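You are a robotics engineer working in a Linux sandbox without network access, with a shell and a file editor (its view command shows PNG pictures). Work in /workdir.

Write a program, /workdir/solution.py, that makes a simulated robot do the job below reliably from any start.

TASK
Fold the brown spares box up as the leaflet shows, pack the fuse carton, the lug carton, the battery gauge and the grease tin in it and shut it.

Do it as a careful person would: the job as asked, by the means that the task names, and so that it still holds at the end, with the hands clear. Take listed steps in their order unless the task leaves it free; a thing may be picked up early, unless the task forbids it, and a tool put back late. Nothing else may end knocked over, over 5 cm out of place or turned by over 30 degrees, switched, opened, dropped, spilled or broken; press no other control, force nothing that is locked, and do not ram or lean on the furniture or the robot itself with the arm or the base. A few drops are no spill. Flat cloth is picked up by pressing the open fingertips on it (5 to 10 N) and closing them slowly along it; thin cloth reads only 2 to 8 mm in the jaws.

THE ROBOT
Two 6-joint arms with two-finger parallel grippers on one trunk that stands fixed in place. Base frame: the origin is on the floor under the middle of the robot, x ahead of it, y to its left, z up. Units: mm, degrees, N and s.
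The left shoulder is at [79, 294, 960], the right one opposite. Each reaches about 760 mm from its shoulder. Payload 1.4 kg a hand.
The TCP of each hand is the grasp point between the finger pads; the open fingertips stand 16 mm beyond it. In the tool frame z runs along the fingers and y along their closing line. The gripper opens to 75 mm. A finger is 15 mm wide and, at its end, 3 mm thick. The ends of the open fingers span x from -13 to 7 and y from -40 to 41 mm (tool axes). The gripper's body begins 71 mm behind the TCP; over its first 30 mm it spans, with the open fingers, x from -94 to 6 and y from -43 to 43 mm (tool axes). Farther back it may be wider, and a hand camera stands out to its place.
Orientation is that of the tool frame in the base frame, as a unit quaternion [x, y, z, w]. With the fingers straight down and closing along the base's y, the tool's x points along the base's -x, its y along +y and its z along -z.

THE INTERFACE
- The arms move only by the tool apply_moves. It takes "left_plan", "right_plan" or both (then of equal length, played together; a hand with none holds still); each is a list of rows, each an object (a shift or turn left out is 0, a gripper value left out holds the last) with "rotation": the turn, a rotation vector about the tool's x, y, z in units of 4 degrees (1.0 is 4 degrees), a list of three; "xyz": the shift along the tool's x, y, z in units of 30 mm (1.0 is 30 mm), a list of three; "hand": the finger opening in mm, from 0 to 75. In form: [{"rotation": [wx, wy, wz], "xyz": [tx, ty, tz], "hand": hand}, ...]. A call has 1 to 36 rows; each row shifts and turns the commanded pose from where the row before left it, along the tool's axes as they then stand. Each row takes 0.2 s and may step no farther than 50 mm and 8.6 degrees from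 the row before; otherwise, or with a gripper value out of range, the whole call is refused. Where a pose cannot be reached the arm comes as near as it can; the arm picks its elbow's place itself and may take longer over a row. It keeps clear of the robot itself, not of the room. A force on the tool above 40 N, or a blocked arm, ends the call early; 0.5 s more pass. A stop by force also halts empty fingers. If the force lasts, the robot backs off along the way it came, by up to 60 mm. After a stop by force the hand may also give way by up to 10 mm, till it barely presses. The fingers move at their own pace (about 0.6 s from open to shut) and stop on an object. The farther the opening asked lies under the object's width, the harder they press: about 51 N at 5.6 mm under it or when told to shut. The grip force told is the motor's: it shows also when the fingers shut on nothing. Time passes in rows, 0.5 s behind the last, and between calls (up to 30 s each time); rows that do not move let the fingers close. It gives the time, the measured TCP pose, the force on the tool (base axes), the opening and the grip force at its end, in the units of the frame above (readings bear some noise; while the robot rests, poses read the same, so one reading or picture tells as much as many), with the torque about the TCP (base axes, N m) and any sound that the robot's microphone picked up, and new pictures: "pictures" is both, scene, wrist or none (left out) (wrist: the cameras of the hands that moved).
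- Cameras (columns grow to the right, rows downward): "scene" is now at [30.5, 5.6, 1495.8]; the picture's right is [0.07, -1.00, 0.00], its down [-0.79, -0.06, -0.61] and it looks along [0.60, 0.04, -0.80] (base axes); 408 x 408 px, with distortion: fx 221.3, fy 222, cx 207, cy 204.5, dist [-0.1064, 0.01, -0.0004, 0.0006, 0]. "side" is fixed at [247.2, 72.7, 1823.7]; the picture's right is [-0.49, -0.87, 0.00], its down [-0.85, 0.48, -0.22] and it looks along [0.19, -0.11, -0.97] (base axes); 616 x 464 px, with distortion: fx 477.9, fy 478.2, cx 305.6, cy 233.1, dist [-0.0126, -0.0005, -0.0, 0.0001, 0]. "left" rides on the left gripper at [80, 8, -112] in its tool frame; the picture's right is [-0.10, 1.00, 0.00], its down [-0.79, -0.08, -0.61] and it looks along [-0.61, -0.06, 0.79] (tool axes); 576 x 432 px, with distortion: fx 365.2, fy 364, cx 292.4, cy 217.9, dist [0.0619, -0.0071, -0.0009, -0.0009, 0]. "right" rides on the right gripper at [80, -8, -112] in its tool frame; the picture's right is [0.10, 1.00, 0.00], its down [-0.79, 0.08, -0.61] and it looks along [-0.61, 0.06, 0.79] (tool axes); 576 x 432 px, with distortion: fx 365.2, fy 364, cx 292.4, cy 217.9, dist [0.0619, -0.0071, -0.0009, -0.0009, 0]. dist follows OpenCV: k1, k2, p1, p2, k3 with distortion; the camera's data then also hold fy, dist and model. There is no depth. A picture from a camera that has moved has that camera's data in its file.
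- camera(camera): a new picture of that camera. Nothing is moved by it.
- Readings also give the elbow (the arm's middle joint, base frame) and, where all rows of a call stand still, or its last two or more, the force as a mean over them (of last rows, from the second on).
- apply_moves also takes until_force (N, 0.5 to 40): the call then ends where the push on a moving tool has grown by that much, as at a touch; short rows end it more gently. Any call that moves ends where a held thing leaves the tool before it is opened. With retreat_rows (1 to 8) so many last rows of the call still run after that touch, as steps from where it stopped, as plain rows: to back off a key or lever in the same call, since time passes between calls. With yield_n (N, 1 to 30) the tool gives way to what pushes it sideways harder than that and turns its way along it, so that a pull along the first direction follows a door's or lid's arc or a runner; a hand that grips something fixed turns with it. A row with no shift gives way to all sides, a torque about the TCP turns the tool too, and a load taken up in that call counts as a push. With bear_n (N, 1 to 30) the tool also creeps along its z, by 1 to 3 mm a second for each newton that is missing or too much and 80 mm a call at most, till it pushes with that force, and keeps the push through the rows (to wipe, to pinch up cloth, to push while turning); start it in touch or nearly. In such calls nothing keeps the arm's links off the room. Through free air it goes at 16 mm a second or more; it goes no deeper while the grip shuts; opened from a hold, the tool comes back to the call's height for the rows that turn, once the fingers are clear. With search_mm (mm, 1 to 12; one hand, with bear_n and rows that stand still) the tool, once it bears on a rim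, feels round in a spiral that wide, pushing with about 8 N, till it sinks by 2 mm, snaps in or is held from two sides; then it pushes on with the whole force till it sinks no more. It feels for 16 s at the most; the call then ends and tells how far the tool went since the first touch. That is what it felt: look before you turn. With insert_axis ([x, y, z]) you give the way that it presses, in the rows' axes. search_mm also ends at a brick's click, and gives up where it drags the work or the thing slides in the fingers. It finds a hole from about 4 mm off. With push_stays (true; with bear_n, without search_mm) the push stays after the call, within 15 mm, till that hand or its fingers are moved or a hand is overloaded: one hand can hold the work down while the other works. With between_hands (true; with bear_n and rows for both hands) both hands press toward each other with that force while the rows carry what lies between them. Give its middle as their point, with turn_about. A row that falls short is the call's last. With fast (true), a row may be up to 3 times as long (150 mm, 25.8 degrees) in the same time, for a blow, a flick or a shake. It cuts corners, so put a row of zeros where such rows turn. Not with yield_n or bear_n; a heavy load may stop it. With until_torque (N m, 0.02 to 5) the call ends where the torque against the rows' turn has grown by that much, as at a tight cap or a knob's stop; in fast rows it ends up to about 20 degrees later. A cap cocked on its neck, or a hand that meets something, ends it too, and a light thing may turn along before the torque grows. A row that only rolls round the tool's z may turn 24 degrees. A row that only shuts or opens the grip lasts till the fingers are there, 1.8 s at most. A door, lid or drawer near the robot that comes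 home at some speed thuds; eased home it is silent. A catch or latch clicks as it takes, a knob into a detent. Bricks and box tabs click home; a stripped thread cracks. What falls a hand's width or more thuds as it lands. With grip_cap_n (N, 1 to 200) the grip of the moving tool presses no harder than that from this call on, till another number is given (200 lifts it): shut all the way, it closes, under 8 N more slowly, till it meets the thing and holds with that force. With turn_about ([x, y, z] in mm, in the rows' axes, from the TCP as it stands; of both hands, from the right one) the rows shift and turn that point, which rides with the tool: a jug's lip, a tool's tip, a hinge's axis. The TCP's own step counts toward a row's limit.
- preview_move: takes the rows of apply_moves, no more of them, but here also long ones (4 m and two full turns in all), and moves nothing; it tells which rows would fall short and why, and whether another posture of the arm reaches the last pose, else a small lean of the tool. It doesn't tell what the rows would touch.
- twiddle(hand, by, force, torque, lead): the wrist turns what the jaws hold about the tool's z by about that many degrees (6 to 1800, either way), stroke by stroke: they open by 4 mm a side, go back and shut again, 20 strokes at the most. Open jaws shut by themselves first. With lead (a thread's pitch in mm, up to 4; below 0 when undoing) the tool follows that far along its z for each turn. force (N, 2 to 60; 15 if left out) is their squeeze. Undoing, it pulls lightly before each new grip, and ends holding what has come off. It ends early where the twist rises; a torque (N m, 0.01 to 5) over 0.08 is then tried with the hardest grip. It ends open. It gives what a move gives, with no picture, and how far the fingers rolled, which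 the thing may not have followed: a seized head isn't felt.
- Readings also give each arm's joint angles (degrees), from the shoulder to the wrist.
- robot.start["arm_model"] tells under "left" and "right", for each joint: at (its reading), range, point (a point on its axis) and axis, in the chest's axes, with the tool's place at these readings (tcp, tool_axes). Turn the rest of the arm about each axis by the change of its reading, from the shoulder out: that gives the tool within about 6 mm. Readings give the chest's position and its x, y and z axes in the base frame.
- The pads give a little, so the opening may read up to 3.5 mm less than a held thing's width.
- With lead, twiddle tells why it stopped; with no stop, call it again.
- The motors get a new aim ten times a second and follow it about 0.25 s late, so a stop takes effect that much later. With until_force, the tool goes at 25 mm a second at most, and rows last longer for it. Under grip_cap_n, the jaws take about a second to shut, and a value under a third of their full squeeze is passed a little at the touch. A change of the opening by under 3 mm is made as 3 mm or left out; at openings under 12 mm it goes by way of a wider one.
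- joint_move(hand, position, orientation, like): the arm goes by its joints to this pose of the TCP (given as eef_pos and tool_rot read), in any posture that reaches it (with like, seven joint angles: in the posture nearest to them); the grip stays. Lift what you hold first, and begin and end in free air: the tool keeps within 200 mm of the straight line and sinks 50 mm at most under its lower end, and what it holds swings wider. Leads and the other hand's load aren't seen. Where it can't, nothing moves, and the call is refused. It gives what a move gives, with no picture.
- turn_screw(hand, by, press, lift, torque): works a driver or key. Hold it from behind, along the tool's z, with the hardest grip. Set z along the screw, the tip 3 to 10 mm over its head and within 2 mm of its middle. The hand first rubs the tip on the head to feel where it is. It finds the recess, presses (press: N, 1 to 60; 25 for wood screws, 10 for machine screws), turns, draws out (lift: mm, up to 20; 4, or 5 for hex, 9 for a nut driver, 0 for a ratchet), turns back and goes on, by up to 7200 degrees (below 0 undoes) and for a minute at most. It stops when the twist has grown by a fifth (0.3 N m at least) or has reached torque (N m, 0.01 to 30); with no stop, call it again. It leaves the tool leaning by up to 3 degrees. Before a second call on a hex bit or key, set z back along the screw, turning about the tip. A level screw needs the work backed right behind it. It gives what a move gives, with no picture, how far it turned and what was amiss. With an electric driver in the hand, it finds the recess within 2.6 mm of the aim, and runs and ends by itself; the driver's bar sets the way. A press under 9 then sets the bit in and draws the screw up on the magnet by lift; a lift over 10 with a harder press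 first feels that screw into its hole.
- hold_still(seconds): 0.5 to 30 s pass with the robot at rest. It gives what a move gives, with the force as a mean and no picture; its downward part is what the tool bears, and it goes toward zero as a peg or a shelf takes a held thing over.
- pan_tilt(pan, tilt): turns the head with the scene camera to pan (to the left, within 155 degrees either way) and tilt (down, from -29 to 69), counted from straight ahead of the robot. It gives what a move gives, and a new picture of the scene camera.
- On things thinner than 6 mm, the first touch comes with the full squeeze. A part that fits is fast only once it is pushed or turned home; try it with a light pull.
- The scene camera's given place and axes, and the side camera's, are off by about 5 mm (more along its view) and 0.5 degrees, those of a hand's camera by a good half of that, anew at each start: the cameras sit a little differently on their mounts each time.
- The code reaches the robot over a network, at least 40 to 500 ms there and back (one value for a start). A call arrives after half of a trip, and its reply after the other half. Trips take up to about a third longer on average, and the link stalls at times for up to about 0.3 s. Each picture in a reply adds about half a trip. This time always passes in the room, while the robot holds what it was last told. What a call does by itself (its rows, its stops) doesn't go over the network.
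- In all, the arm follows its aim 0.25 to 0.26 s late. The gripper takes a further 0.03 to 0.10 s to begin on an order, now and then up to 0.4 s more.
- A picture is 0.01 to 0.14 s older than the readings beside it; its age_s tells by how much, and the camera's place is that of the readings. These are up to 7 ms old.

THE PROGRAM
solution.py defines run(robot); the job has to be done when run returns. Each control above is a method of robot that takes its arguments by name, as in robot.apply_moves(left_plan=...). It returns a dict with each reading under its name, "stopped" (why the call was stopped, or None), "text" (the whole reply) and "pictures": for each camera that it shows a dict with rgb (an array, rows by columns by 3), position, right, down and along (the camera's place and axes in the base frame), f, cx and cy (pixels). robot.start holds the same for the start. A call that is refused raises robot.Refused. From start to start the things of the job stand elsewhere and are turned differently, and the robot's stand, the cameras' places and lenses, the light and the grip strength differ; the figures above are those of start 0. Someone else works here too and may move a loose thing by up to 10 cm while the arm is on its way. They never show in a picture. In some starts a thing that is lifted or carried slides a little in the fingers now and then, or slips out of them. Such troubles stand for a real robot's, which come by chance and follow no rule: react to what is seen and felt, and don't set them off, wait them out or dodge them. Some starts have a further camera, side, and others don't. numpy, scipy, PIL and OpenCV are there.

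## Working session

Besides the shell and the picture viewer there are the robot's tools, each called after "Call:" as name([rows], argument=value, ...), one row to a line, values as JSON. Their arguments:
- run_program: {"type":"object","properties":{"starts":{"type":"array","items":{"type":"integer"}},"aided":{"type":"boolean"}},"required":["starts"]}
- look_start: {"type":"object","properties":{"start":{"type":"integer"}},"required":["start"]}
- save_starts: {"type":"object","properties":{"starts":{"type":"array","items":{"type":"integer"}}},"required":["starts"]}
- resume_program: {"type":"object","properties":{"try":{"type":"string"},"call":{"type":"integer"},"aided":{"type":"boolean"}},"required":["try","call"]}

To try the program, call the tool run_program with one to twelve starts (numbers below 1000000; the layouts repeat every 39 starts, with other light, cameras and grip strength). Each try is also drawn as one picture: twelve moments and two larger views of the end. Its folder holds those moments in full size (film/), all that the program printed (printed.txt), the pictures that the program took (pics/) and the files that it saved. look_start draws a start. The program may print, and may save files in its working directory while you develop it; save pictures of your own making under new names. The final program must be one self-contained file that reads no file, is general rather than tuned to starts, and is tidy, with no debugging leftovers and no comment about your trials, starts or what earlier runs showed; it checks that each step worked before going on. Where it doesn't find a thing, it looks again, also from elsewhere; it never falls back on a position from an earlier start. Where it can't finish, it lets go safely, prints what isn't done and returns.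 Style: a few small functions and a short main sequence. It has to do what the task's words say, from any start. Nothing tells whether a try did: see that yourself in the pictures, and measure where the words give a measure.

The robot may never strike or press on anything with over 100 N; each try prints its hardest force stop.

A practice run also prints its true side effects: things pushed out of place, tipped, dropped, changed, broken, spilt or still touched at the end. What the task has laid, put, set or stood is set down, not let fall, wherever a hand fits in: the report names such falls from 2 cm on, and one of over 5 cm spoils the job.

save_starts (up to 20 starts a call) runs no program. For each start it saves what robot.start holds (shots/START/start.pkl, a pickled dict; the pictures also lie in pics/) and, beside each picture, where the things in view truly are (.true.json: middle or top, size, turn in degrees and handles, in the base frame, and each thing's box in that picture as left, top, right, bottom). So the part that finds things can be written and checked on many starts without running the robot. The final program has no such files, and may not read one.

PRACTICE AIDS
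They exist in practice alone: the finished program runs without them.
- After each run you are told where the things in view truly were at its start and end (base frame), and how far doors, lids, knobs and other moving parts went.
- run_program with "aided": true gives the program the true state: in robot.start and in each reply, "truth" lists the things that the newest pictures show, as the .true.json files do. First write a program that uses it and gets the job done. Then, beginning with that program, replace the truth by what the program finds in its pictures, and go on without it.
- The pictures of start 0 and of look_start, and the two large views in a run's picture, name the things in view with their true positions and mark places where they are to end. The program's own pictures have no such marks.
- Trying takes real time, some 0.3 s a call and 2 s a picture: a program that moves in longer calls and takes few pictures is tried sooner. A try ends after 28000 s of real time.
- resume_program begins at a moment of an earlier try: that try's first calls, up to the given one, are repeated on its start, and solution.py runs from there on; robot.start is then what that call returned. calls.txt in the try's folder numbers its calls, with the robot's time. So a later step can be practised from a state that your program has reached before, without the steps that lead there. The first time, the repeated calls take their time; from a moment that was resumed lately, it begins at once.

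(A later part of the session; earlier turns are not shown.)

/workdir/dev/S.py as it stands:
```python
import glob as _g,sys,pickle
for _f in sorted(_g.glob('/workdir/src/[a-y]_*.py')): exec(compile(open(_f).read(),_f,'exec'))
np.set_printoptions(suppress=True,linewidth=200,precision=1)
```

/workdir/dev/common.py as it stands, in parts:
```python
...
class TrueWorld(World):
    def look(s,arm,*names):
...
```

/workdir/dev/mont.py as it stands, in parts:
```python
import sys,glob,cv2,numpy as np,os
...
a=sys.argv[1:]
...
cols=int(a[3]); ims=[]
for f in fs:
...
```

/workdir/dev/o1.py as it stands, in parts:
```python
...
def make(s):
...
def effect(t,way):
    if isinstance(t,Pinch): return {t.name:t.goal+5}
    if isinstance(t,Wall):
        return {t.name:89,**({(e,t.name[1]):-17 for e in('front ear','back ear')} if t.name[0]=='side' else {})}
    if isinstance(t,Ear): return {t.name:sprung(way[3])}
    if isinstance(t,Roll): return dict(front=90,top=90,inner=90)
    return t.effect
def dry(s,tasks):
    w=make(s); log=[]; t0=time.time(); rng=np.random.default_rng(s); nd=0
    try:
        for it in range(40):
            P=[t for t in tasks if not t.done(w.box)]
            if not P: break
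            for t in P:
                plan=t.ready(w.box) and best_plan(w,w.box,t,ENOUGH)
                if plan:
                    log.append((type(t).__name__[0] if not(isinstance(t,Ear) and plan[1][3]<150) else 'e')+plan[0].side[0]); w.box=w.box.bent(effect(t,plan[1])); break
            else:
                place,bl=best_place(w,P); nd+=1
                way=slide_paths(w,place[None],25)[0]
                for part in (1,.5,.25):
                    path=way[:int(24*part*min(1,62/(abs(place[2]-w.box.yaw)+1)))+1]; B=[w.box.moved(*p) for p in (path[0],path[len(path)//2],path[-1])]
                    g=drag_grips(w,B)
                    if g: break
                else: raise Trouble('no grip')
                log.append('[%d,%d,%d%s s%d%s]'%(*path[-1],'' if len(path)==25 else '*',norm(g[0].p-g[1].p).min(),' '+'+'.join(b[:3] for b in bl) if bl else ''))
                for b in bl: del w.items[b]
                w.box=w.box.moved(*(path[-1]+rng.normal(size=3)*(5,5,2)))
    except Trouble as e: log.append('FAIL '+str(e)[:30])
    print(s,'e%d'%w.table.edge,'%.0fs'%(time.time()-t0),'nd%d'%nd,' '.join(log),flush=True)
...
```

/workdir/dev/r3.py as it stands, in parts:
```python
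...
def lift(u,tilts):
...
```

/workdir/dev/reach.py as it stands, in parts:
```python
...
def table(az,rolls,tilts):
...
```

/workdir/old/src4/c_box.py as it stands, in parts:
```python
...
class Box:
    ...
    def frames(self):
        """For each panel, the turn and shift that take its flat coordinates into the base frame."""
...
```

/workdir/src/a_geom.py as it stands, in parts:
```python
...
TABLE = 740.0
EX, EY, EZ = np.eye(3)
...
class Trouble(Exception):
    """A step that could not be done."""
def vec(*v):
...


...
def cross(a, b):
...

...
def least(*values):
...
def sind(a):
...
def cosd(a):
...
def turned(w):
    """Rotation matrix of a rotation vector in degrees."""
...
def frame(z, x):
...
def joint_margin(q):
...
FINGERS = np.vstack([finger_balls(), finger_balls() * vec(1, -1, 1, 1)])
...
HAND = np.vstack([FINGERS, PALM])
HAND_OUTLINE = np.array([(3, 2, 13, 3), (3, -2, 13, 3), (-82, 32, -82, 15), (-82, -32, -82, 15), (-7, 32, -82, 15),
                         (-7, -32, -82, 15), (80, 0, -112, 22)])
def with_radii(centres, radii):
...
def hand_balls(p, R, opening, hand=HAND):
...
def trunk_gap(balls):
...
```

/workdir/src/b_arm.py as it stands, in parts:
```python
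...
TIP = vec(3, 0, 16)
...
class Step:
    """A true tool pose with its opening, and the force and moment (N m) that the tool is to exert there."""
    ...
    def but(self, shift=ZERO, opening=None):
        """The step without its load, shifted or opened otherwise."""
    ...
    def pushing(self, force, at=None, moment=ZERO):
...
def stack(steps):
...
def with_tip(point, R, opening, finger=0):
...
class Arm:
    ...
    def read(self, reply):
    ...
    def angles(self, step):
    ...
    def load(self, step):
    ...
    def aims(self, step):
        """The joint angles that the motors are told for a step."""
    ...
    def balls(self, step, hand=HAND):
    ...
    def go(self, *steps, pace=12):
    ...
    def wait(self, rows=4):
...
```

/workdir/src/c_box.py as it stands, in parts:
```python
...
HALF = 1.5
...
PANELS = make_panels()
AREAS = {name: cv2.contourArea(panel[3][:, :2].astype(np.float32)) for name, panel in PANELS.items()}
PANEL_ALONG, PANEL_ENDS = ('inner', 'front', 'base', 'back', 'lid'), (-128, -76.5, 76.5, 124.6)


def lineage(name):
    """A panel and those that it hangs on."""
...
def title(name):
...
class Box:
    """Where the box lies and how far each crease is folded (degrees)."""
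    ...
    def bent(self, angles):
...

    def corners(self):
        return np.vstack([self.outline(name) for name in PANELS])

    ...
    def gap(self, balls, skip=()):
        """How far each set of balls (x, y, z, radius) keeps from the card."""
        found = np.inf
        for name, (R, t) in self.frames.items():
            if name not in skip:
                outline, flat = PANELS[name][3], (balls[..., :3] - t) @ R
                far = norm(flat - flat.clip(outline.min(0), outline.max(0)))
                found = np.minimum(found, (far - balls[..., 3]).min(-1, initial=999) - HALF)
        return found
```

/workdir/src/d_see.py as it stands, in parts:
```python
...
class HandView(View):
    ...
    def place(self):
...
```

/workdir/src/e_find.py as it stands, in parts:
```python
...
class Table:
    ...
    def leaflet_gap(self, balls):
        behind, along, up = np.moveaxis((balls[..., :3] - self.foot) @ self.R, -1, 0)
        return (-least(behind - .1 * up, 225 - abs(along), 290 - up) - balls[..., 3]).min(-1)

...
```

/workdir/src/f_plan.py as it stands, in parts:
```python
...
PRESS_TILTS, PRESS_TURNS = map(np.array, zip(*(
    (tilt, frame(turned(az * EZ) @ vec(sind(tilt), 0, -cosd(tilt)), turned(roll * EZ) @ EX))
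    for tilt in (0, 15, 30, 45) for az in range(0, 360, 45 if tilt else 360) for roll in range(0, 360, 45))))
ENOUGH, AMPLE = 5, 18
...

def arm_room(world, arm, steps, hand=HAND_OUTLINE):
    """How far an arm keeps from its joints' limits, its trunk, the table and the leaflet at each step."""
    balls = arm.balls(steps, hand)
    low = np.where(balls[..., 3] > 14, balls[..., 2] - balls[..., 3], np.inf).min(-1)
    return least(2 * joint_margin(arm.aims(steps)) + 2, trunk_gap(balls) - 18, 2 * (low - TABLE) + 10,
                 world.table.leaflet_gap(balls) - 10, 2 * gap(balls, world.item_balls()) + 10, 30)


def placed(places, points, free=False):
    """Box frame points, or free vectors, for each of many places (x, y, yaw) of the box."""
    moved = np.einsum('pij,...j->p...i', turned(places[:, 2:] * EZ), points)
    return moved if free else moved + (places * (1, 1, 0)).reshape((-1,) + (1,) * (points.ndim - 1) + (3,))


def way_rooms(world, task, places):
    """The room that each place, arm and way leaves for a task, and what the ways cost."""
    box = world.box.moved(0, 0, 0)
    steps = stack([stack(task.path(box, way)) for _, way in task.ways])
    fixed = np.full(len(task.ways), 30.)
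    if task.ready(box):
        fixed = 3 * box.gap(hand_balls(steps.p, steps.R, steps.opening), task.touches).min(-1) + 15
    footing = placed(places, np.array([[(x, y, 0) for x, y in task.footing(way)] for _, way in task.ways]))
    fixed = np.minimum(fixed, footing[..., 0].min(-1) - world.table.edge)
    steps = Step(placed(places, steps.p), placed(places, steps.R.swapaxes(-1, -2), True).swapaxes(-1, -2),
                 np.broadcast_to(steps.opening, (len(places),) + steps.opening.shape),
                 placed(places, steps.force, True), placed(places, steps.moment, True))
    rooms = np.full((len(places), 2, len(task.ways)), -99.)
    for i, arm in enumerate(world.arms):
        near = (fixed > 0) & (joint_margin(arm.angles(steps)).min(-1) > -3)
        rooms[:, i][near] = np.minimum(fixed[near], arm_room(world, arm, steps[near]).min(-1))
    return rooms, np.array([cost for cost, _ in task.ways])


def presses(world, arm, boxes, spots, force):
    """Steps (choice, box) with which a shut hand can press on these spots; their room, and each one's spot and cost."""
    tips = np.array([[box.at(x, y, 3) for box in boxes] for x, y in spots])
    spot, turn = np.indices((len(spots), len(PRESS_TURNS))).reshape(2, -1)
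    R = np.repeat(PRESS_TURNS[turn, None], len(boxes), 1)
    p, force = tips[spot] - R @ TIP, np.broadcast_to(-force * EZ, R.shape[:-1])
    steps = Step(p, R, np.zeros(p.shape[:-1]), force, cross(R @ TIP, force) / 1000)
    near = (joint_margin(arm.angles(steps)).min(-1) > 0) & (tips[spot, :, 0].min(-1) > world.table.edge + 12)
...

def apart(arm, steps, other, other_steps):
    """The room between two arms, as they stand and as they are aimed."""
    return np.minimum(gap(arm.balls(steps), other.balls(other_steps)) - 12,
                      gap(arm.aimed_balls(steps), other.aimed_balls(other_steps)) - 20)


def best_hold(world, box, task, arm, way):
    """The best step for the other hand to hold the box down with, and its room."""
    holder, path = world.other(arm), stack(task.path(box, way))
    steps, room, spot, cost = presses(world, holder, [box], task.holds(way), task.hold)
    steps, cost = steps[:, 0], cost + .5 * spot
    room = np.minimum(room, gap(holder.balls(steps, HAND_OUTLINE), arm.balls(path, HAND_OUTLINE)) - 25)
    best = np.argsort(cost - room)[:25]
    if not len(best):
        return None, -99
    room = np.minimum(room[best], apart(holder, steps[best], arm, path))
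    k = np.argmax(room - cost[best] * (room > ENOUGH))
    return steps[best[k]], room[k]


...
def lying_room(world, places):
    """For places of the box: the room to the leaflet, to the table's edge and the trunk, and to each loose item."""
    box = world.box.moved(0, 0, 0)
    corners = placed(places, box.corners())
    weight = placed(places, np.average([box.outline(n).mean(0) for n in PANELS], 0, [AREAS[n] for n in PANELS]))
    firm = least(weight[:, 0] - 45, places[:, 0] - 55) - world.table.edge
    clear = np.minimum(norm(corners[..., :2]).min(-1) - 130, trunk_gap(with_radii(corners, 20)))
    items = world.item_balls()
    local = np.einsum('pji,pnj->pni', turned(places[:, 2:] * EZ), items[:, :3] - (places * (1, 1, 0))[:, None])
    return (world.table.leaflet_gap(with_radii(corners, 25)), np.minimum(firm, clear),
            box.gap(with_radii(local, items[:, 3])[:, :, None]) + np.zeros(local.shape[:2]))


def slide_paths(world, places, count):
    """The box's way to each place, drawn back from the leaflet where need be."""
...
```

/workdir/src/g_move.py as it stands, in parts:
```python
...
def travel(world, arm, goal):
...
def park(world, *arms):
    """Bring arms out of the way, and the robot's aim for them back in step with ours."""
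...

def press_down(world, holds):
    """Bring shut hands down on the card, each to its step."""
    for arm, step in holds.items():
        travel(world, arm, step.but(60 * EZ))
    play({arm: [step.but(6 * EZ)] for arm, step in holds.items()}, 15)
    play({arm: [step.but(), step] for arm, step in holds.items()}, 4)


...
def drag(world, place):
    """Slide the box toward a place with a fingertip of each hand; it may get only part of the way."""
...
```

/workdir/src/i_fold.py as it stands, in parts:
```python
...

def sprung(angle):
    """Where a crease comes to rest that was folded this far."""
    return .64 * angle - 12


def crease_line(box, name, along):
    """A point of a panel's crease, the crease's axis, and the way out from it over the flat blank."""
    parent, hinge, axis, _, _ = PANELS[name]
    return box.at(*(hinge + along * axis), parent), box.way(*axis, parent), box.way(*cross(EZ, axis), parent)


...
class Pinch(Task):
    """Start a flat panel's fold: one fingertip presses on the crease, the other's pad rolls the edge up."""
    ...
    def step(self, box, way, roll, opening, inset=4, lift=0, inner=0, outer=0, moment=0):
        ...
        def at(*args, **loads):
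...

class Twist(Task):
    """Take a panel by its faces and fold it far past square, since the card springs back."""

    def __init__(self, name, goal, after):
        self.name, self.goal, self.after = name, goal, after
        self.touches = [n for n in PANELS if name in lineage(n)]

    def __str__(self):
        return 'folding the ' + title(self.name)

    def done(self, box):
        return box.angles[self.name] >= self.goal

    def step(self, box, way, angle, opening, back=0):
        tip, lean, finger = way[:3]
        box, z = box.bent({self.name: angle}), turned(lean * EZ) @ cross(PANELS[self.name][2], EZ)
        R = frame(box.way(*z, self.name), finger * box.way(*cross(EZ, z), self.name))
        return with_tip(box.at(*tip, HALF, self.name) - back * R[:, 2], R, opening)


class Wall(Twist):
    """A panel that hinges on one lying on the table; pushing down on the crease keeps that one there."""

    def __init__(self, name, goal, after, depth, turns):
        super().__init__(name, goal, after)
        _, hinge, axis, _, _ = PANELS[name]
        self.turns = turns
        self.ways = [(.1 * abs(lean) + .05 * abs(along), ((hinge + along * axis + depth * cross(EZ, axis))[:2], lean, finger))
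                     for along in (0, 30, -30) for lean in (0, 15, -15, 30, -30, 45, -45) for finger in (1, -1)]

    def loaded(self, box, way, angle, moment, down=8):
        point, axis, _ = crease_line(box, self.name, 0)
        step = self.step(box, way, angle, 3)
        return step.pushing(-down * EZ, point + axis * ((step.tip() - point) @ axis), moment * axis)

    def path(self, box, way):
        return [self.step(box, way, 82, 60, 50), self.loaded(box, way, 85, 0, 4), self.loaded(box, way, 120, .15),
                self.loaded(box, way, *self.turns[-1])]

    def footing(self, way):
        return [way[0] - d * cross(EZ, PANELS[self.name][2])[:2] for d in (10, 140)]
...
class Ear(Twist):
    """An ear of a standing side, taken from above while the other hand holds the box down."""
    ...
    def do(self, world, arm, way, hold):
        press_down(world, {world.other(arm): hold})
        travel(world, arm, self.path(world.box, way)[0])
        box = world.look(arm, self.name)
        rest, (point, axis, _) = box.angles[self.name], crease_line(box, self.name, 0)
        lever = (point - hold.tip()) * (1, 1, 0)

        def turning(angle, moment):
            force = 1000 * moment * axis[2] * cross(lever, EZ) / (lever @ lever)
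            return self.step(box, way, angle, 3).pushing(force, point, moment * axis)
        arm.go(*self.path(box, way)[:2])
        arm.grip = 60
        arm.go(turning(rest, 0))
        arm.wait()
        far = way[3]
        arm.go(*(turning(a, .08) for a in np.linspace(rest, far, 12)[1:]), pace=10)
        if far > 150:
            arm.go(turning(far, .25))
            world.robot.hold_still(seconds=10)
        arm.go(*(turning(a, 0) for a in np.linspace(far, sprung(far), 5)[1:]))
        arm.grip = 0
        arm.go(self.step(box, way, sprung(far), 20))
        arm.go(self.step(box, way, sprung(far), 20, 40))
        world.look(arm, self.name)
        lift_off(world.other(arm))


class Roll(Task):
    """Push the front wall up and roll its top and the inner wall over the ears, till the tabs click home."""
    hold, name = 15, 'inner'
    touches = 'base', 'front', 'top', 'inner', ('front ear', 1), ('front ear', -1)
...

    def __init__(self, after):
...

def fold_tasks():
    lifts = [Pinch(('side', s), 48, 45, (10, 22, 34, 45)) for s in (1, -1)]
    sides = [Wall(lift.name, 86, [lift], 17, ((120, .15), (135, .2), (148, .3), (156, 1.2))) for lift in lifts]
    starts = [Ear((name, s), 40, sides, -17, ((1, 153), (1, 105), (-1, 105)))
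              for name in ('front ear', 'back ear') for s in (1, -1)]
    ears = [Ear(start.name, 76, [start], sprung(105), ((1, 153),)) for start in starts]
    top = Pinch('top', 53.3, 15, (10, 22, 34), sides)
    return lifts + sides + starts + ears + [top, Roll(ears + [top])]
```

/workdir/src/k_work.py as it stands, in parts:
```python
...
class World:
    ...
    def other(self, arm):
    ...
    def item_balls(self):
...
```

```bash
cd /workdir; dev/p 220
```

```text
  ## survey 416.0 65.0 -169.0  
table 278.0 [687.    9.9 740. ] 0.8352441
left 12 0.70 off [ 0.6 -1.5 -0.5 -2.9 -1.9  4.9] mount [-2.9 -0.4  2.7 -0.  -0.2 -0.1] [-10.5  -0.3  -0.4] res [1.5 1.  0.9 0.4 0.4 0.3]
right 12 0.56 off [-1.  -0.3 -0.2  0.5  2.5  0.5] mount [ 1.  -0.7  1.6  0.  -0.3 -0. ] [ 5.2 -1.3  1. ] res [1.7 1.5 2.  0.4 0.5 0.2]
DO lifting the left side left (-30, 1, 12) 
   call 59 t 159 cpu 17
  ## look 416.0 65.0 -169.0  
  ## look 416.0 66.0 -169.0  
  ## look 414.0 65.0 -168.0  
  ## look 417.0 67.0 -169.0  ls=3
  ## look 404.0 55.0 -164.0  ls=17
DO lifting the left side left (-30, 1, 12) 
   call 108 t 258 cpu 17
  ## look 404.0 55.0 -164.0  
  ## look 404.0 55.0 -164.0  ls=34
  ## look 399.0 53.0 -164.0  ls=53
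DO folding the left side left (array([-113.5,    0. ]), 15, -1) 
   call 134 t 316 cpu 17
  ## look 399.0 53.0 -164.0  
  ## look 395.0 50.0 -163.0  lfe=-34 lbe=-34 ls=88
DRAG [ 395.   50. -163.] -> [ 438.  100. -163.] []
   call 147 t 370 cpu 20
  ## survey 433.0 95.0 -163.0  
DO lifting the right side left (-30, -1, -12) 
   call 156 t 404 cpu 20
  ## look 433.0 95.0 -163.0  
  ## look 434.0 89.0 -166.0  rs=4
  ## look 436.0 90.0 -166.0  rs=17
  ## look 434.0 89.0 -166.0  rs=33
  ## look 436.0 92.0 -165.0  rs=52
DRAG [ 436.   92. -165.] -> [ 418.  150. -285.] []
   call 207 t 510 cpu 23
  ## survey 443.0 122.0 159.0  rs=51
DRAG [443. 122. 159.] -> [418. -50. 114.] []
   call 216 t 546 cpu 26
  ## survey 434.0 -22.0 123.0  
DO folding the right side right (array([113.5,  30. ]), 0, -1) 
   call 226 t 589 cpu 26
  ## look 434.0 -22.0 123.0  
   !! 233 None the right forearm leant on something, up to 5 N
   !! 234 None the right forearm leant on something, up to 8 N
   !! 235 None the right forearm leant on something, up to 8 N
  ## look 436.0 -20.0 123.0  rfe=-25 rbe=-26 rs=90
DO folding the right front ear left (array([ 120.5, -113.4]), np.float64(105.0), np.float64(-1.0), 153) (array([-60., 170.,   3.]), array([ 0.,  0., -1.]))
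   call 239 t 643 cpu 26
  ## look 436.0 -21.0 123.0  
  ## look 435.0 -20.0 123.0  rfe=85 rs=91
DO folding the right back ear right (array([120.5, 113.4]), np.float64(-105.0), np.float64(-1.0), 105) (array([  60., -100.,    3.]), array([-0.6,  0.4, -0.7]))
   call 259 t 716 cpu 27
  ## look 435.0 -21.0 123.0  
  ## look 436.0 -21.0 123.0  rbe=54 rs=82
DO folding the right side right (array([113.5,  30. ]), 0, -1) 
   call 276 t 778 cpu 27
  ## look 436.0 -21.0 123.0  
  ## look 447.0 -38.0 124.0  rs=85
DO folding the right side right (array([113.5,  30. ]), 0, -1) 
   call 289 t 832 cpu 27
  ## look 447.0 -38.0 124.0  
  ## look 461.0 -50.0 124.0  rs=87
DO folding the left back ear right (array([-120. ,  109.3]), np.float64(90.0), np.float64(1.0), 105) (array([ -0., -45.,   3.]), array([-0.5, -0.1, -0.9]))
   call 302 t 886 cpu 27
  ## look 461.0 -50.0 124.0  
  ## look 461.0 -50.0 125.0  fw=1 lbe=54 ls=87
DO folding the right back ear left (array([120. , 109.3]), np.float64(-90.0), np.float64(1.0), 153) (array([-60., 170.,   3.]), array([ 0.4, -0.3, -0.9]))
   call 319 t 945 cpu 28
  ## look 462.0 -50.0 125.0  
  ## look 460.0 -49.0 125.0  rbe=86 rs=86
DRAG [460. -49. 125.] -> [438. -50.  35.] []
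   call 338 t 1010 cpu 29
  ## survey 451.0 -46.0 121.0  
DRAG [451. -46. 121.] -> [458. -50.  31.] []
   call 347 t 1050 cpu 30
   !! 349 None right hand out of reach, approached as far as the arm can: row 35 (row 35: the arm would meet the other arm; short by 7.0 mm and 1.0 degrees)
Traceback (most recent call last):
  File "solution.py", line 1436, in run
    try: trial(Counted(robot))
         ~~~~~^^^^^^^^^^^^^^^^
  File "solution.py", line 1448, in trial
    work(w,tasks); show(w,'end',full=True); save(w,'folded')
    ~~~~^^^^^^^^^
  File "solution.py", line 1354, in work
    advance(world, pending)
    ~~~~~~~^^^^^^^^^^^^^^^^
  File "solution.py", line 1446, in once
    w.rolled=isinstance(P[0],Roll) and best_plan(w,w.box,P[0],ENOUGH) is not None; f(world,P)
                                                                                   ~^^^^^^^^^
  File "solution.py", line 1343, in advance
    drag(world, place)
    ~~~~^^^^^^^^^^^^^^
  File "solution.py", line 956, in drag
    press_down(world, holds)
    ~~~~~~~~~~^^^^^^^^^^^^^^
  File "solution.py", line 912, in press_down
    travel(world, arm, step.but(60 * EZ))
    ~~~~~~^^^^^^^^^^^^^^^^^^^^^^^^^^^^^^^
  File "solution.py", line 896, in travel
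    arm.go(*route(world, arm, goal), pace=32)
    ~~~~~~^^^^^^^^^^^^^^^^^^^^^^^^^^^^^^^^^^^
  File "solution.py", line 298, in go
    play({self: steps}, pace)
    ~~~~^^^^^^^^^^^^^^^^^^^^^
  File "solution.py", line 332, in play
    send(plans)
    ~~~~^^^^^^^
  File "solution.py", line 311, in send
    reply = robot.apply_moves(pictures='none', grip_cap_n=max(arm.grip for arm in plans) or 200, **rows)
  File "solution.py", line 1420, in g
    if o.get('stopped') or (k!='preview_move' and 'out of reach' in o.get('text','')) or 'leant' in o.get('text',''): print('   !!',s.n,o.get('stopped'),extra(o,200)); s.bad+=1; assert s.bad<4
                                                                                                                                                                                         ^^^^^^^
AssertionError
```

```bash
cd /workdir/dev; python3 - <<'E'
exec(open('o1.py').read().split("if __name__")[0])
w=make(0); a=w.arms[1]; a.offset,a.flex,a.mount,a.droop,a.root=pickle.load(open('cal/0.pkl','rb'))[1]
box=Box(434,-22,123,{('side',-1):88,('side',1):51,('front ear',-1):-34,('back ear',-1):-34}); T=fold_tasks()[2]; way=(vec(113.5,30),0,-1)
for ang in (135,148,156):
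    s=T.step(box,way,ang,3); B=a.balls(s); n=len(HAND); print(ang,'low',(B[n:,2]-B[n:,3]-740),'card',box.gap(B[n:,None]),'q',a.angles(s),'palm',box.gap(B[len(FINGERS):n]))
print('ear gaps: rows lean; cols far 105,130,153 (good | bad)')
box=Box(0,0,0,{('side',1):88,('side',-1):88})
for nm,f in ((('front ear',1),-1),(('back ear',1),1)):
  for u_,r in ((136,36),(140,40)):
    for lean in (-15,0,15,30,45):
        e=Ear(nm,76,[],0,((1,153),)); out=[]
        for fg in (1,-1):
            way=(vec(u_-16*cosd(lean),73.3+r-16*sind(lean))*(1,f),f*(lean-90),f*fg,153)
            out+=[min(box.gap(hand_balls(*e.step(box,way,x,3).parts[:3]),[nm]) for x in np.linspace(30,far,8)) for far in (105,130,153)]
        print(nm[0][0],u_,r,lean,vec(*out))
E
ls ../runs/042_start0/film | head -3; python3 mont.py - side 12:15 3 100 400 100 500 1.5
```

```text
135 low [109.2 108.3 109.  162.7 178.2 201.9 225.6 249.3 273.  296.8] card [ 72.8  71.6  72.1 121.4 135.7 158.7 181.8 208.5 241.6 274.1] q [31.7 64.5 67.4 49.5 45.  -1.8] palm 42.189862838211745
148 low [ 74.   68.8  67.9 123.4 142.3 167.1 191.9 216.7 241.5 266.3] card [ 28.6  22.6  21.3  74.9  93.8 118.8 143.8 171.2 204.9 238.5] q [28.4 71.6 61.7 54.1 57.7 -8.7] palm 17.30317630948445
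156 low [ 49.4  40.   37.5  94.1 116.4 140.7 165.  189.3 213.6 237.9] card [  0.9  -9.4 -12.3  43.6  66.   90.6 115.4 141.6 174.7 208.1] q [ 26.8  78.   54.6  61.   65.3 -14.9] palm 1.0412593087569313
ear gaps: rows lean; cols far 105,130,153 (good | bad)
f 136 36 -15 [23.5 16.2  5.4  4.1  0.3 -4.1]
f 136 36 0 [23.  19.1  7.1  8.7  5.   1.7]
f 136 36 15 [22.4 19.1  7.8 15.3 11.1  3.2]
f 136 36 30 [22.4 16.7  6.7 18.6 12.4  3.8]
f 136 36 45 [ 3.1  4.1  5.  12.1 12.2  4.2]
f 140 40 -15 [27.6 20.4  9.2  8.7  4.4 -0.1]
f 140 40 0 [27.1 23.1  9.6 14.1 10.   4.8]
f 140 40 15 [26.4 22.1  9.6 20.7 14.4  5. ]
f 140 40 30 [26.5 19.7  8.5 22.5 15.5  5.8]
f 140 40 45 [ 3.2  4.5  4.7 12.1 13.   6. ]
b 136 36 -15 [23.5 16.2  5.4  4.1  0.3 -4.1]
b 136 36 0 [23.  19.1  7.1  8.7  5.   1.7]
b 136 36 15 [22.4 19.1  7.8 15.3 11.1  3.2]
b 136 36 30 [22.4 16.7  6.7 18.6 12.4  3.8]
b 136 36 45 [ 3.1  4.1  5.  12.1 12.2  4.2]
b 140 40 -15 [27.6 20.4  9.2  8.7  4.4 -0.1]
b 140 40 0 [27.1 23.1  9.6 14.1 10.   4.8]
b 140 40 15 [26.4 22.1  9.6 20.7 14.4  5. ]
b 140 40 30 [26.5 19.7  8.5 22.5 15.5  5.8]
b 140 40 45 [ 3.2  4.5  4.7 12.1 13.   6. ]
00_0s.png
01_33s.png
02_76s.png
```

View /workdir/runs/042_start0/film.png

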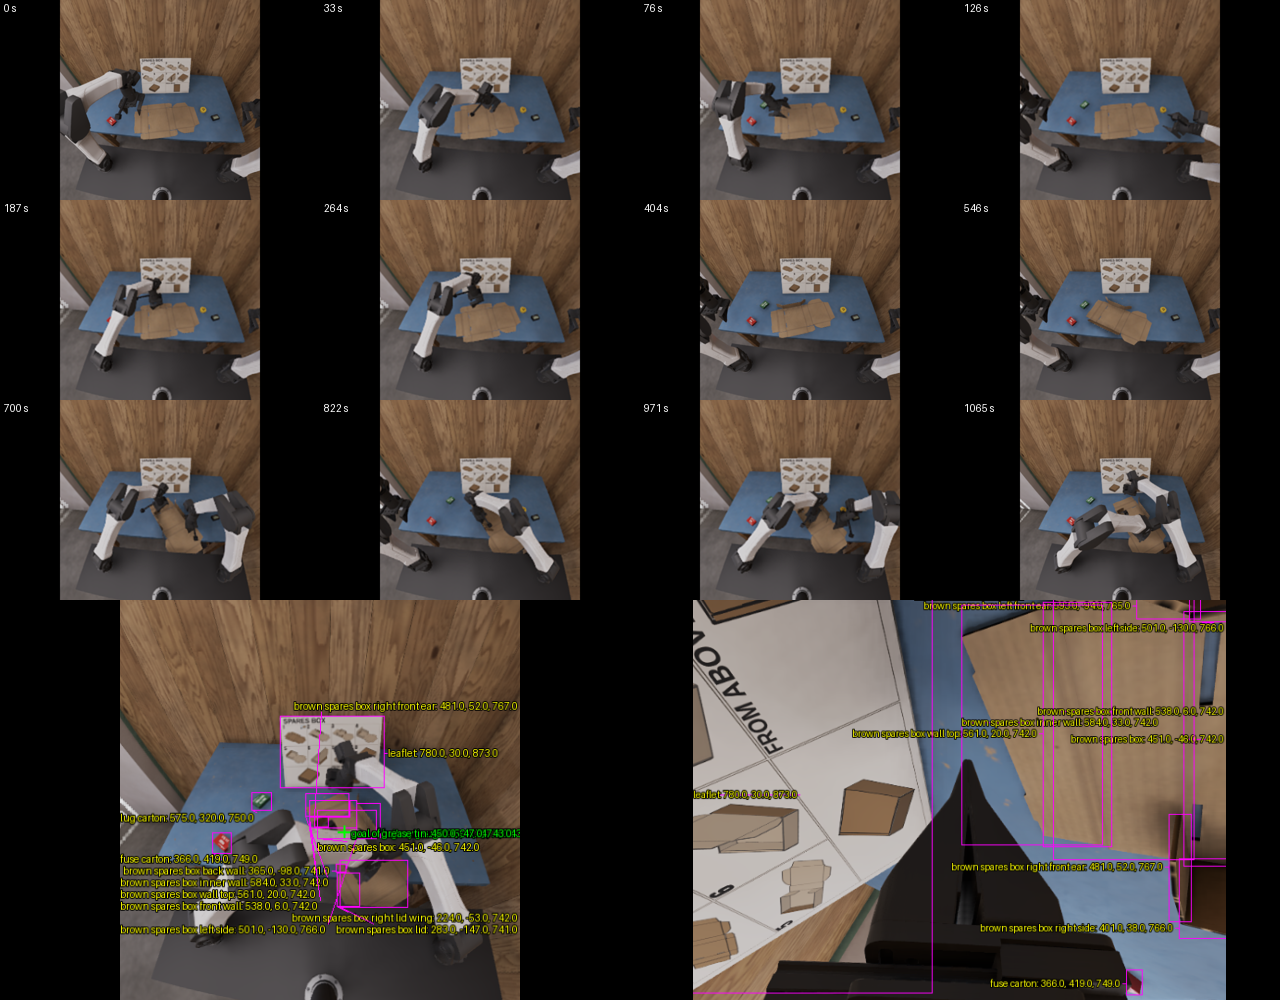

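```bash
cd /workdir; python3 - <<'E'
s=open('src/g_move.py').read()
i=s.index('def press_down')
s=s[:i]+'''def press_down(world, arm, step):
    """Bring a shut hand down on the card."""
    travel(world, arm, step.but(60 * EZ))
    arm.go(step.but(6 * EZ), pace=15)
    arm.go(step.but(), step, pace=4)


def lift_off(arm):
    arm.go(arm.step.but(), arm.step.but(60 * EZ), pace=10)
'''
open('src/g_move.py','w').write(s)

s=open('src/f_plan.py').read()
i=s.index('def arm_room'); j=s.index('def apart')
s=s[:i]+'''def arm_room(world, arm, steps, hand=HAND_OUTLINE):
    """How far an arm keeps from its joints' limits, its trunk, the table, the leaflet and the items at each step."""
    balls = arm.balls(steps, hand)
    low = np.where(balls[..., 3] > 14, balls[..., 2] - balls[..., 3] - (balls[..., 3] > 25) * 15, np.inf).min(-1)
    return least(2 * joint_margin(arm.aims(steps)) + 2, trunk_gap(balls) - 18, 3 * (low - TABLE) + 3,
                 world.table.leaflet_gap(balls) - 10, 2 * gap(balls, world.item_balls()) + 10, 30)


def placed(places, points, free=False):
    """Box frame points, or free vectors, for each of many places (x, y, yaw) of the box."""
    moved = np.einsum('pij,...j->p...i', turned(places[:, 2:] * EZ), points)
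    return moved if free else moved + (places * (1, 1, 0)).reshape((-1,) + (1,) * (points.ndim - 1) + (3,))


def unplaced(places, balls):
    """Each place's set of balls in the frame of the box that lies there."""
    return with_radii((balls[..., :3] - (places * (1, 1, 0))[:, None]) @ turned(places[:, 2:] * EZ), balls[..., 3])


def way_rooms(world, task, places):
    """The room that each place, arm and way leaves for a task, and what the ways cost."""
    box, ready = world.box.moved(0, 0, 0), task.ready(world.box)
    steps = stack([stack(task.path(box, way)) for _, way in task.ways])
    fixed = 3 * box.gap(hand_balls(*steps.parts[:3]), task.touches).min(-1) + 12 if ready else 30
    footing = placed(places, np.array([[(x, y, 0) for x, y in task.footing(way)] for _, way in task.ways]))
    fixed = np.minimum(fixed, footing[..., 0].min(-1) - world.table.edge)
    steps = Step(placed(places, steps.p), placed(places, steps.R.swapaxes(-1, -2), True).swapaxes(-1, -2),
                 np.broadcast_to(steps.opening, (len(places),) + steps.opening.shape),
                 placed(places, steps.force, True), placed(places, steps.moment, True))
    rooms = np.full((len(places), 2, len(task.ways)), -99.)
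    for i, arm in enumerate(world.arms):
        near = np.nonzero((fixed > 0) & (joint_margin(arm.angles(steps)).min(-1) > -3))
        if len(near[0]):
            wrist = arm.balls(steps[near], HAND_OUTLINE)[:, :, len(HAND_OUTLINE):].reshape(len(near[0]), -1, 4)
            rooms[:, i][near] = least(fixed[near], arm_room(world, arm, steps[near]).min(-1),
                                      2 * box.gap(unplaced(places[near[0]], wrist), box.flat()))
    return rooms, np.array([cost for cost, _ in task.ways])


def presses(world, arm, box, spots, force):
    """Steps with which a shut hand can press on these spots, their room and their cost."""
    tips = np.array([box.at(x, y, 3) for x, y in spots])
    spot, turn = np.indices((len(spots), len(PRESS_TURNS))).reshape(2, -1)
    R, force = PRESS_TURNS[turn], np.tile(-force * EZ, (len(spot), 1))
    steps = Step(tips[spot] - R @ TIP, R, 0. * spot, force, cross(R @ TIP, force) / 1000)
    near = (joint_margin(arm.angles(steps)) > 0) & (tips[spot, 0] > world.table.edge + 12)
    steps, cost = steps[near], (.15 * PRESS_TILTS[turn] + .5 * spot)[near]
    return steps, least(arm_room(world, arm, steps), arm_room(world, arm, steps.but(60 * EZ)),
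                        2 * box.gap(arm.balls(steps)[:, ::2], box.flat())), cost


'''+s[j:]
s=s.replace('''    steps, room, spot, cost = presses(world, holder, [box], task.holds(way), task.hold)
    steps, cost = steps[:, 0], cost + .5 * spot
''','''    steps, room, cost = presses(world, holder, box, task.holds(way), task.hold)
''')
s=s.replace('''    items = world.item_balls()
    local = np.einsum('pji,pnj->pni', turned(places[:, 2:] * EZ), items[:, :3] - (places * (1, 1, 0))[:, None])
    return (world.table.leaflet_gap(with_radii(corners, 25)), np.minimum(firm, clear),
            box.gap(with_radii(local, items[:, 3])[:, :, None]) + np.zeros(local.shape[:2]))
''','''    return (world.table.leaflet_gap(with_radii(corners, 25)), np.minimum(firm, clear),
            box.gap(unplaced(places, world.item_balls())[:, :, None]))
''')
open('src/f_plan.py','w').write(s)

s=open('src/c_box.py').read()
s=s.replace("PANEL_ALONG, PANEL_ENDS = ('inner', 'front', 'base', 'back', 'lid'), (-128, -76.5, 76.5, 124.6)\n","")
s=s.replace('''    def corners(self):''','''    def flat(self):
        """The panels that lie on the table."""
        return [name for name in PANELS if self.outline(name)[:, 2].max() < TABLE + 9]

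    def corners(self):''')
s=s.replace("        found = np.inf\n        for name, (R, t) in self.frames.items():","        found = np.full(balls.shape[:-2], 999.)\n        for name, (R, t) in self.frames.items():")
open('src/c_box.py','w').write(s)

s=open('src/e_find.py').read()
s=s.replace("behind - .1 * up","behind - .35 * up")
open('src/e_find.py','w').write(s)

s=open('src/i_fold.py').read()
i=s.index('class Twist'); j=s.index('class Roll')
s=s[:i]+'''class Twist(Task):
    """Take a panel by its faces and fold it far past square, since the card springs back."""

    def __init__(self, name, goal=0, after=()):
        self.name, self.goal, self.after = name, goal, after
        self.touches = [n for n in PANELS if name in lineage(n)]

    def __str__(self):
        return 'folding the ' + title(self.name)

    def done(self, box):
        return box.angles[self.name] >= self.goal

    def step(self, box, way, angle, opening, back=0):
        tip, lean, finger = way
        box, z = box.bent({self.name: angle}), turned(lean * EZ) @ cross(PANELS[self.name][2], EZ)
        R = frame(box.way(*z, self.name), finger * box.way(*cross(EZ, z), self.name))
        return with_tip(box.at(*tip, HALF, self.name) - back * R[:, 2], R, opening)


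class Handle(Twist):
    """A raised panel that hinges on one lying on the table; pushing down on the crease keeps that one there."""

    def __init__(self, name, goal=0, after=()):
        super().__init__(name, goal, after)
        _, hinge, axis, outline, _ = PANELS[name]
        self.out = cross(EZ, axis)
        depth = ((outline - hinge) @ self.out).max() - 27
        self.ways = [(.1 * abs(lean) + .05 * abs(along), ((hinge + along * axis + depth * self.out)[:2], lean, finger))
                     for along in (0, 30, -30) for lean in (0, 15, -15, 30, -30, 45, -45) for finger in (1, -1)]

    def loaded(self, box, way, angle, moment=0, down=8):
        point, axis, _ = crease_line(box, self.name, 0)
        step = self.step(box, way, angle, 3)
        return step.pushing(-down * EZ, point + axis * ((step.tip() - point) @ axis), moment * axis)

    def path(self, box, way):
        return [self.step(box, way, 82, 55, 45), self.step(box, way, 82, 55), self.loaded(box, way, 87, 0, 3)]

    def footing(self, way):
        return [way[0] - 20 * self.out[:2]]

    def take(self, world, arm, way):
        travel(world, arm, self.step(world.box, way, 82, 55, 45))
        box = world.look(arm, self.name)
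        arm.go(*Handle.path(self, box, way)[:2])
        arm.grip = 200
        arm.go(self.loaded(box, way, 87, 0, 3), pace=6)
        arm.wait()
        return box

    def leave(self, world, arm, way, box):
        arm.grip, world.box = 0, box
        arm.go(self.step(box, way, 85, 55))
        arm.go(self.step(box, way, 82, 55, 45))
        world.look(arm, self.name)


class Wall(Handle):
    def __init__(self, name, goal, after, turns):
        super().__init__(name, goal, after)
        self.turns = turns

    def path(self, box, way):
        return super().path(box, way)[::2] + [self.loaded(box, way, *turn) for turn in (self.turns[0], self.turns[-1])]

    def footing(self, way):
        return [way[0] - d * self.out[:2] for d in (10, 140)]

    def do(self, world, arm, way, _):
        box = self.take(world, arm, way)
        arm.go(*(self.loaded(box, way, *turn) for turn in self.turns), pace=8)
        world.robot.hold_still(seconds=20)
        arm.go(self.loaded(box, way, 120, 0, 5), self.loaded(box, way, 90, 0, 3))
        self.leave(world, arm, way, box)


def best_handle(world, path):
    """The handle, arm and way that take the box farthest along a path, and the part of the path."""
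    found = [(0, 0)]
    for name in HANDLES:
        if world.box.angles[name] > 42:
            handle = Handle(name)
            rooms, costs = way_rooms(world, handle, path)
            rooms = np.minimum.accumulate(rooms)
            count = (rooms >= ENOUGH).sum(0)
            score = count + (np.where(rooms >= ENOUGH, rooms, 30).min(0) - costs) / 40
            i, k = np.unravel_index(score.argmax(), score.shape)
            found.append((score[i, k], count[i, k], handle, world.arms[i], handle.ways[k][1]))
    _, count, *grip = max(found, key=lambda option: option[0])
    if count < 3:
        raise Trouble('the hands find no grip to slide the box with')
    return *grip, path[:count]


def slide(world, place):
    """Slide the box toward a place by one of its raised panels; it may get only part of the way."""
    handle, arm, way, path = best_handle(world, slide_paths(world, place[None], 31)[0])
    box = handle.take(world, arm, way)
    boxes = [box.moved(*p) for p in path + np.linspace(vec(*box.place) - path[0], 0, len(path))]
    arm.go(*(handle.loaded(b, way, 87, 0, 1) for b in boxes), pace=18)
    handle.leave(world, arm, way, boxes[-1])
    park(world, arm)


class Ear(Twist):
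    """An ear of a standing side, taken from above while the other hand holds the box down."""
    hold = 12

    def __init__(self, name, goal, after):
        super().__init__(name, goal, after)
        self.s, self.f = name[1], PANELS[name][2][0]
        self.ways = [(.1 * abs(lean - 10) + 4 * (finger < 0),
                      (vec(138 - 16 * cosd(lean), 112 - 16 * sind(lean)) * (self.s, self.f),
                       self.s * self.f * (lean - 90), self.s * self.f * finger))
                     for finger, leans in ((1, (-15, 0, 15, 30, 45)), (-1, (15, 25, 35, 45))) for lean in leans]

    def path(self, box, way):
        if not self.ready(box):
            box = box.bent({('side', self.s): 88, self.name: -30})
        rest = box.angles[self.name]
        return [self.step(box, way, *at) for at in ((rest, 30, 40), (rest, 30), (.7 * rest + 46, 3),
                                                    (.3 * rest + 107, 3), (153, 3), (85, 20, 40))]

    def holds(self, way):
        return [(x, y) for y in (-self.f * 45, 110, 170, -100, 240) for x in (-60 * self.s, 0, 60 * self.s)]

    def do(self, world, arm, way, hold):
        press_down(world, world.other(arm), hold)
        travel(world, arm, self.path(world.box, way)[0])
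        box = world.look(arm, self.name)
        rest, (point, axis, _) = box.angles[self.name], crease_line(box, self.name, 0)
        lever = (point - hold.tip()) * (1, 1, 0)

        def turning(angle, moment):
            force = 1000 * moment * axis[2] * cross(lever, EZ) / (lever @ lever)
            return self.step(box, way, angle, 3).pushing(force, point, moment * axis)
        arm.go(*self.path(box, way)[:2])
        arm.grip = 200
        arm.go(turning(rest, 0))
        arm.wait()
        arm.go(*(turning(angle, .08) for angle in np.linspace(rest, 153, 14)[1:]), turning(153, .25), pace=10)
        world.robot.hold_still(seconds=10)
        arm.go(*(turning(angle, 0) for angle in (136, 119, 102, 85)))
        arm.grip = 0
        arm.go(self.step(box, way, 85, 20))
        arm.go(self.step(box, way, 85, 20, 40))
        world.look(arm, self.name)
        lift_off(world.other(arm))


'''+s[j:]
s=s.replace("press_down(world, {world.other(arm): hold})","press_down(world, world.other(arm), hold)")
i=s.index('def sprung'); j=s.index('def crease_line')
s=s[:i]+"HANDLES = ('side', 1), ('side', -1), ('wing', 1), ('wing', -1), 'flap'\n\n\n"+s[j:]
i=s.index('def fold_tasks')
s=s[:i]+'''def fold_tasks():
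    lifts = [Pinch(('side', s), 48, 45, (10, 22, 34, 45)) for s in (1, -1)]
    sides = [Wall(lift.name, 84, [lift], ((120, .15), (135, .2), (148, .3), (155, 1))) for lift in lifts]
    ears = [Ear((name, s), 76, sides) for name in ('front ear', 'back ear') for s in (1, -1)]
    top = Pinch('top', 53.3, 15, (10, 22, 34), sides)
    return lifts + sides + ears + [top, Roll(ears + [top])]
'''
open('src/i_fold.py','w').write(s)
s=open('src/k_work.py').read()
s=s.replace("    drag(world, place)\n    park(world, *world.arms)\n","    slide(world, place)\n")
open('src/k_work.py','w').write(s)
s=open('dev/o1.py').read()
i=s.index("                way=slide_paths"); j=s.index("                for b in bl")
s=s[:i]+'''                h,a,way,path=best_handle(w,slide_paths(w,place[None],31)[0])
                log.append('[%d,%d,%d%s%s]'%(*path[-1],'' if len(path)==31 else '*',' '+'+'.join(b[:3] for b in bl) if bl else ''))
'''+s[j:]
s=s.replace("return {t.name:sprung(way[3])}","return {t.name:84}").replace("plan[1][3]<150","plan[1][2]*t.s*t.f<0").replace(":-17 for",":-30 for").replace("(5,5,2)","(3,3,1)")
open('dev/o1.py','w').write(s)
E
cd dev; export OMP_NUM_THREADS=1 OPENBLAS_NUM_THREADS=1; python3 - <<'E'
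exec(open('o1.py').read().split("if __name__")[0])
out=[]
for s in range(39):
    w=make(s); R=[]
    for n,W in ((('side',1),48),(('side',-1),48),('flap',39.4),(('wing',1),39),(('wing',-1),39)):
        p=vec(*w.box.place)[None]; r=way_rooms(w,Pinch(n,W,45,(45,)),p)[0].max(); b=w.box; w.box=b.bent({n:52}); h=way_rooms(w,Handle(n),p)[0].max(); w.box=b; R.append(int(max(min(r,h),-1)))
    out.append('%d:%s'%(s,','.join(map(str,R))))
print(' '.join(out))
E
```

```text
0:-1,22,30,-1,-1 1:-1,30,30,-1,30 2:30,30,30,-1,-1 3:5,30,30,30,24 4:-1,-1,30,-1,-1 5:-1,30,30,-1,30 6:30,26,30,25,30 7:30,30,30,-1,-1 8:9,30,13,-1,-1 9:-1,-1,30,-1,27 10:24,2,30,-1,-1 11:30,30,30,18,-1 12:30,-1,30,27,30 13:26,30,30,-1,-1 14:28,21,9,-1,30 15:17,24,-1,-1,-1 16:-1,-1,30,-1,-1 17:-1,-1,14,-1,-1 18:30,18,30,-1,-1 19:26,4,30,-1,-1 20:-1,-1,-1,9,21 21:30,2,30,25,25 22:-1,-1,12,-1,-1 23:21,30,-1,-1,28 24:-1,-1,-1,-1,-1 25:-1,-1,-1,16,0 26:-1,-1,22,-1,30 27:20,0,-1,-1,-1 28:0,30,30,-1,30 29:2,-1,30,-1,30 30:30,26,-1,-1,30 31:-1,-1,19,-1,-1 32:-1,-1,24,-1,30 33:-1,-1,30,-1,-1 34:4,-1,30,30,30 35:-1,-1,30,-1,-1 36:30,30,23,-1,30 37:27,30,6,-1,30 38:3,30,30,30,30
```

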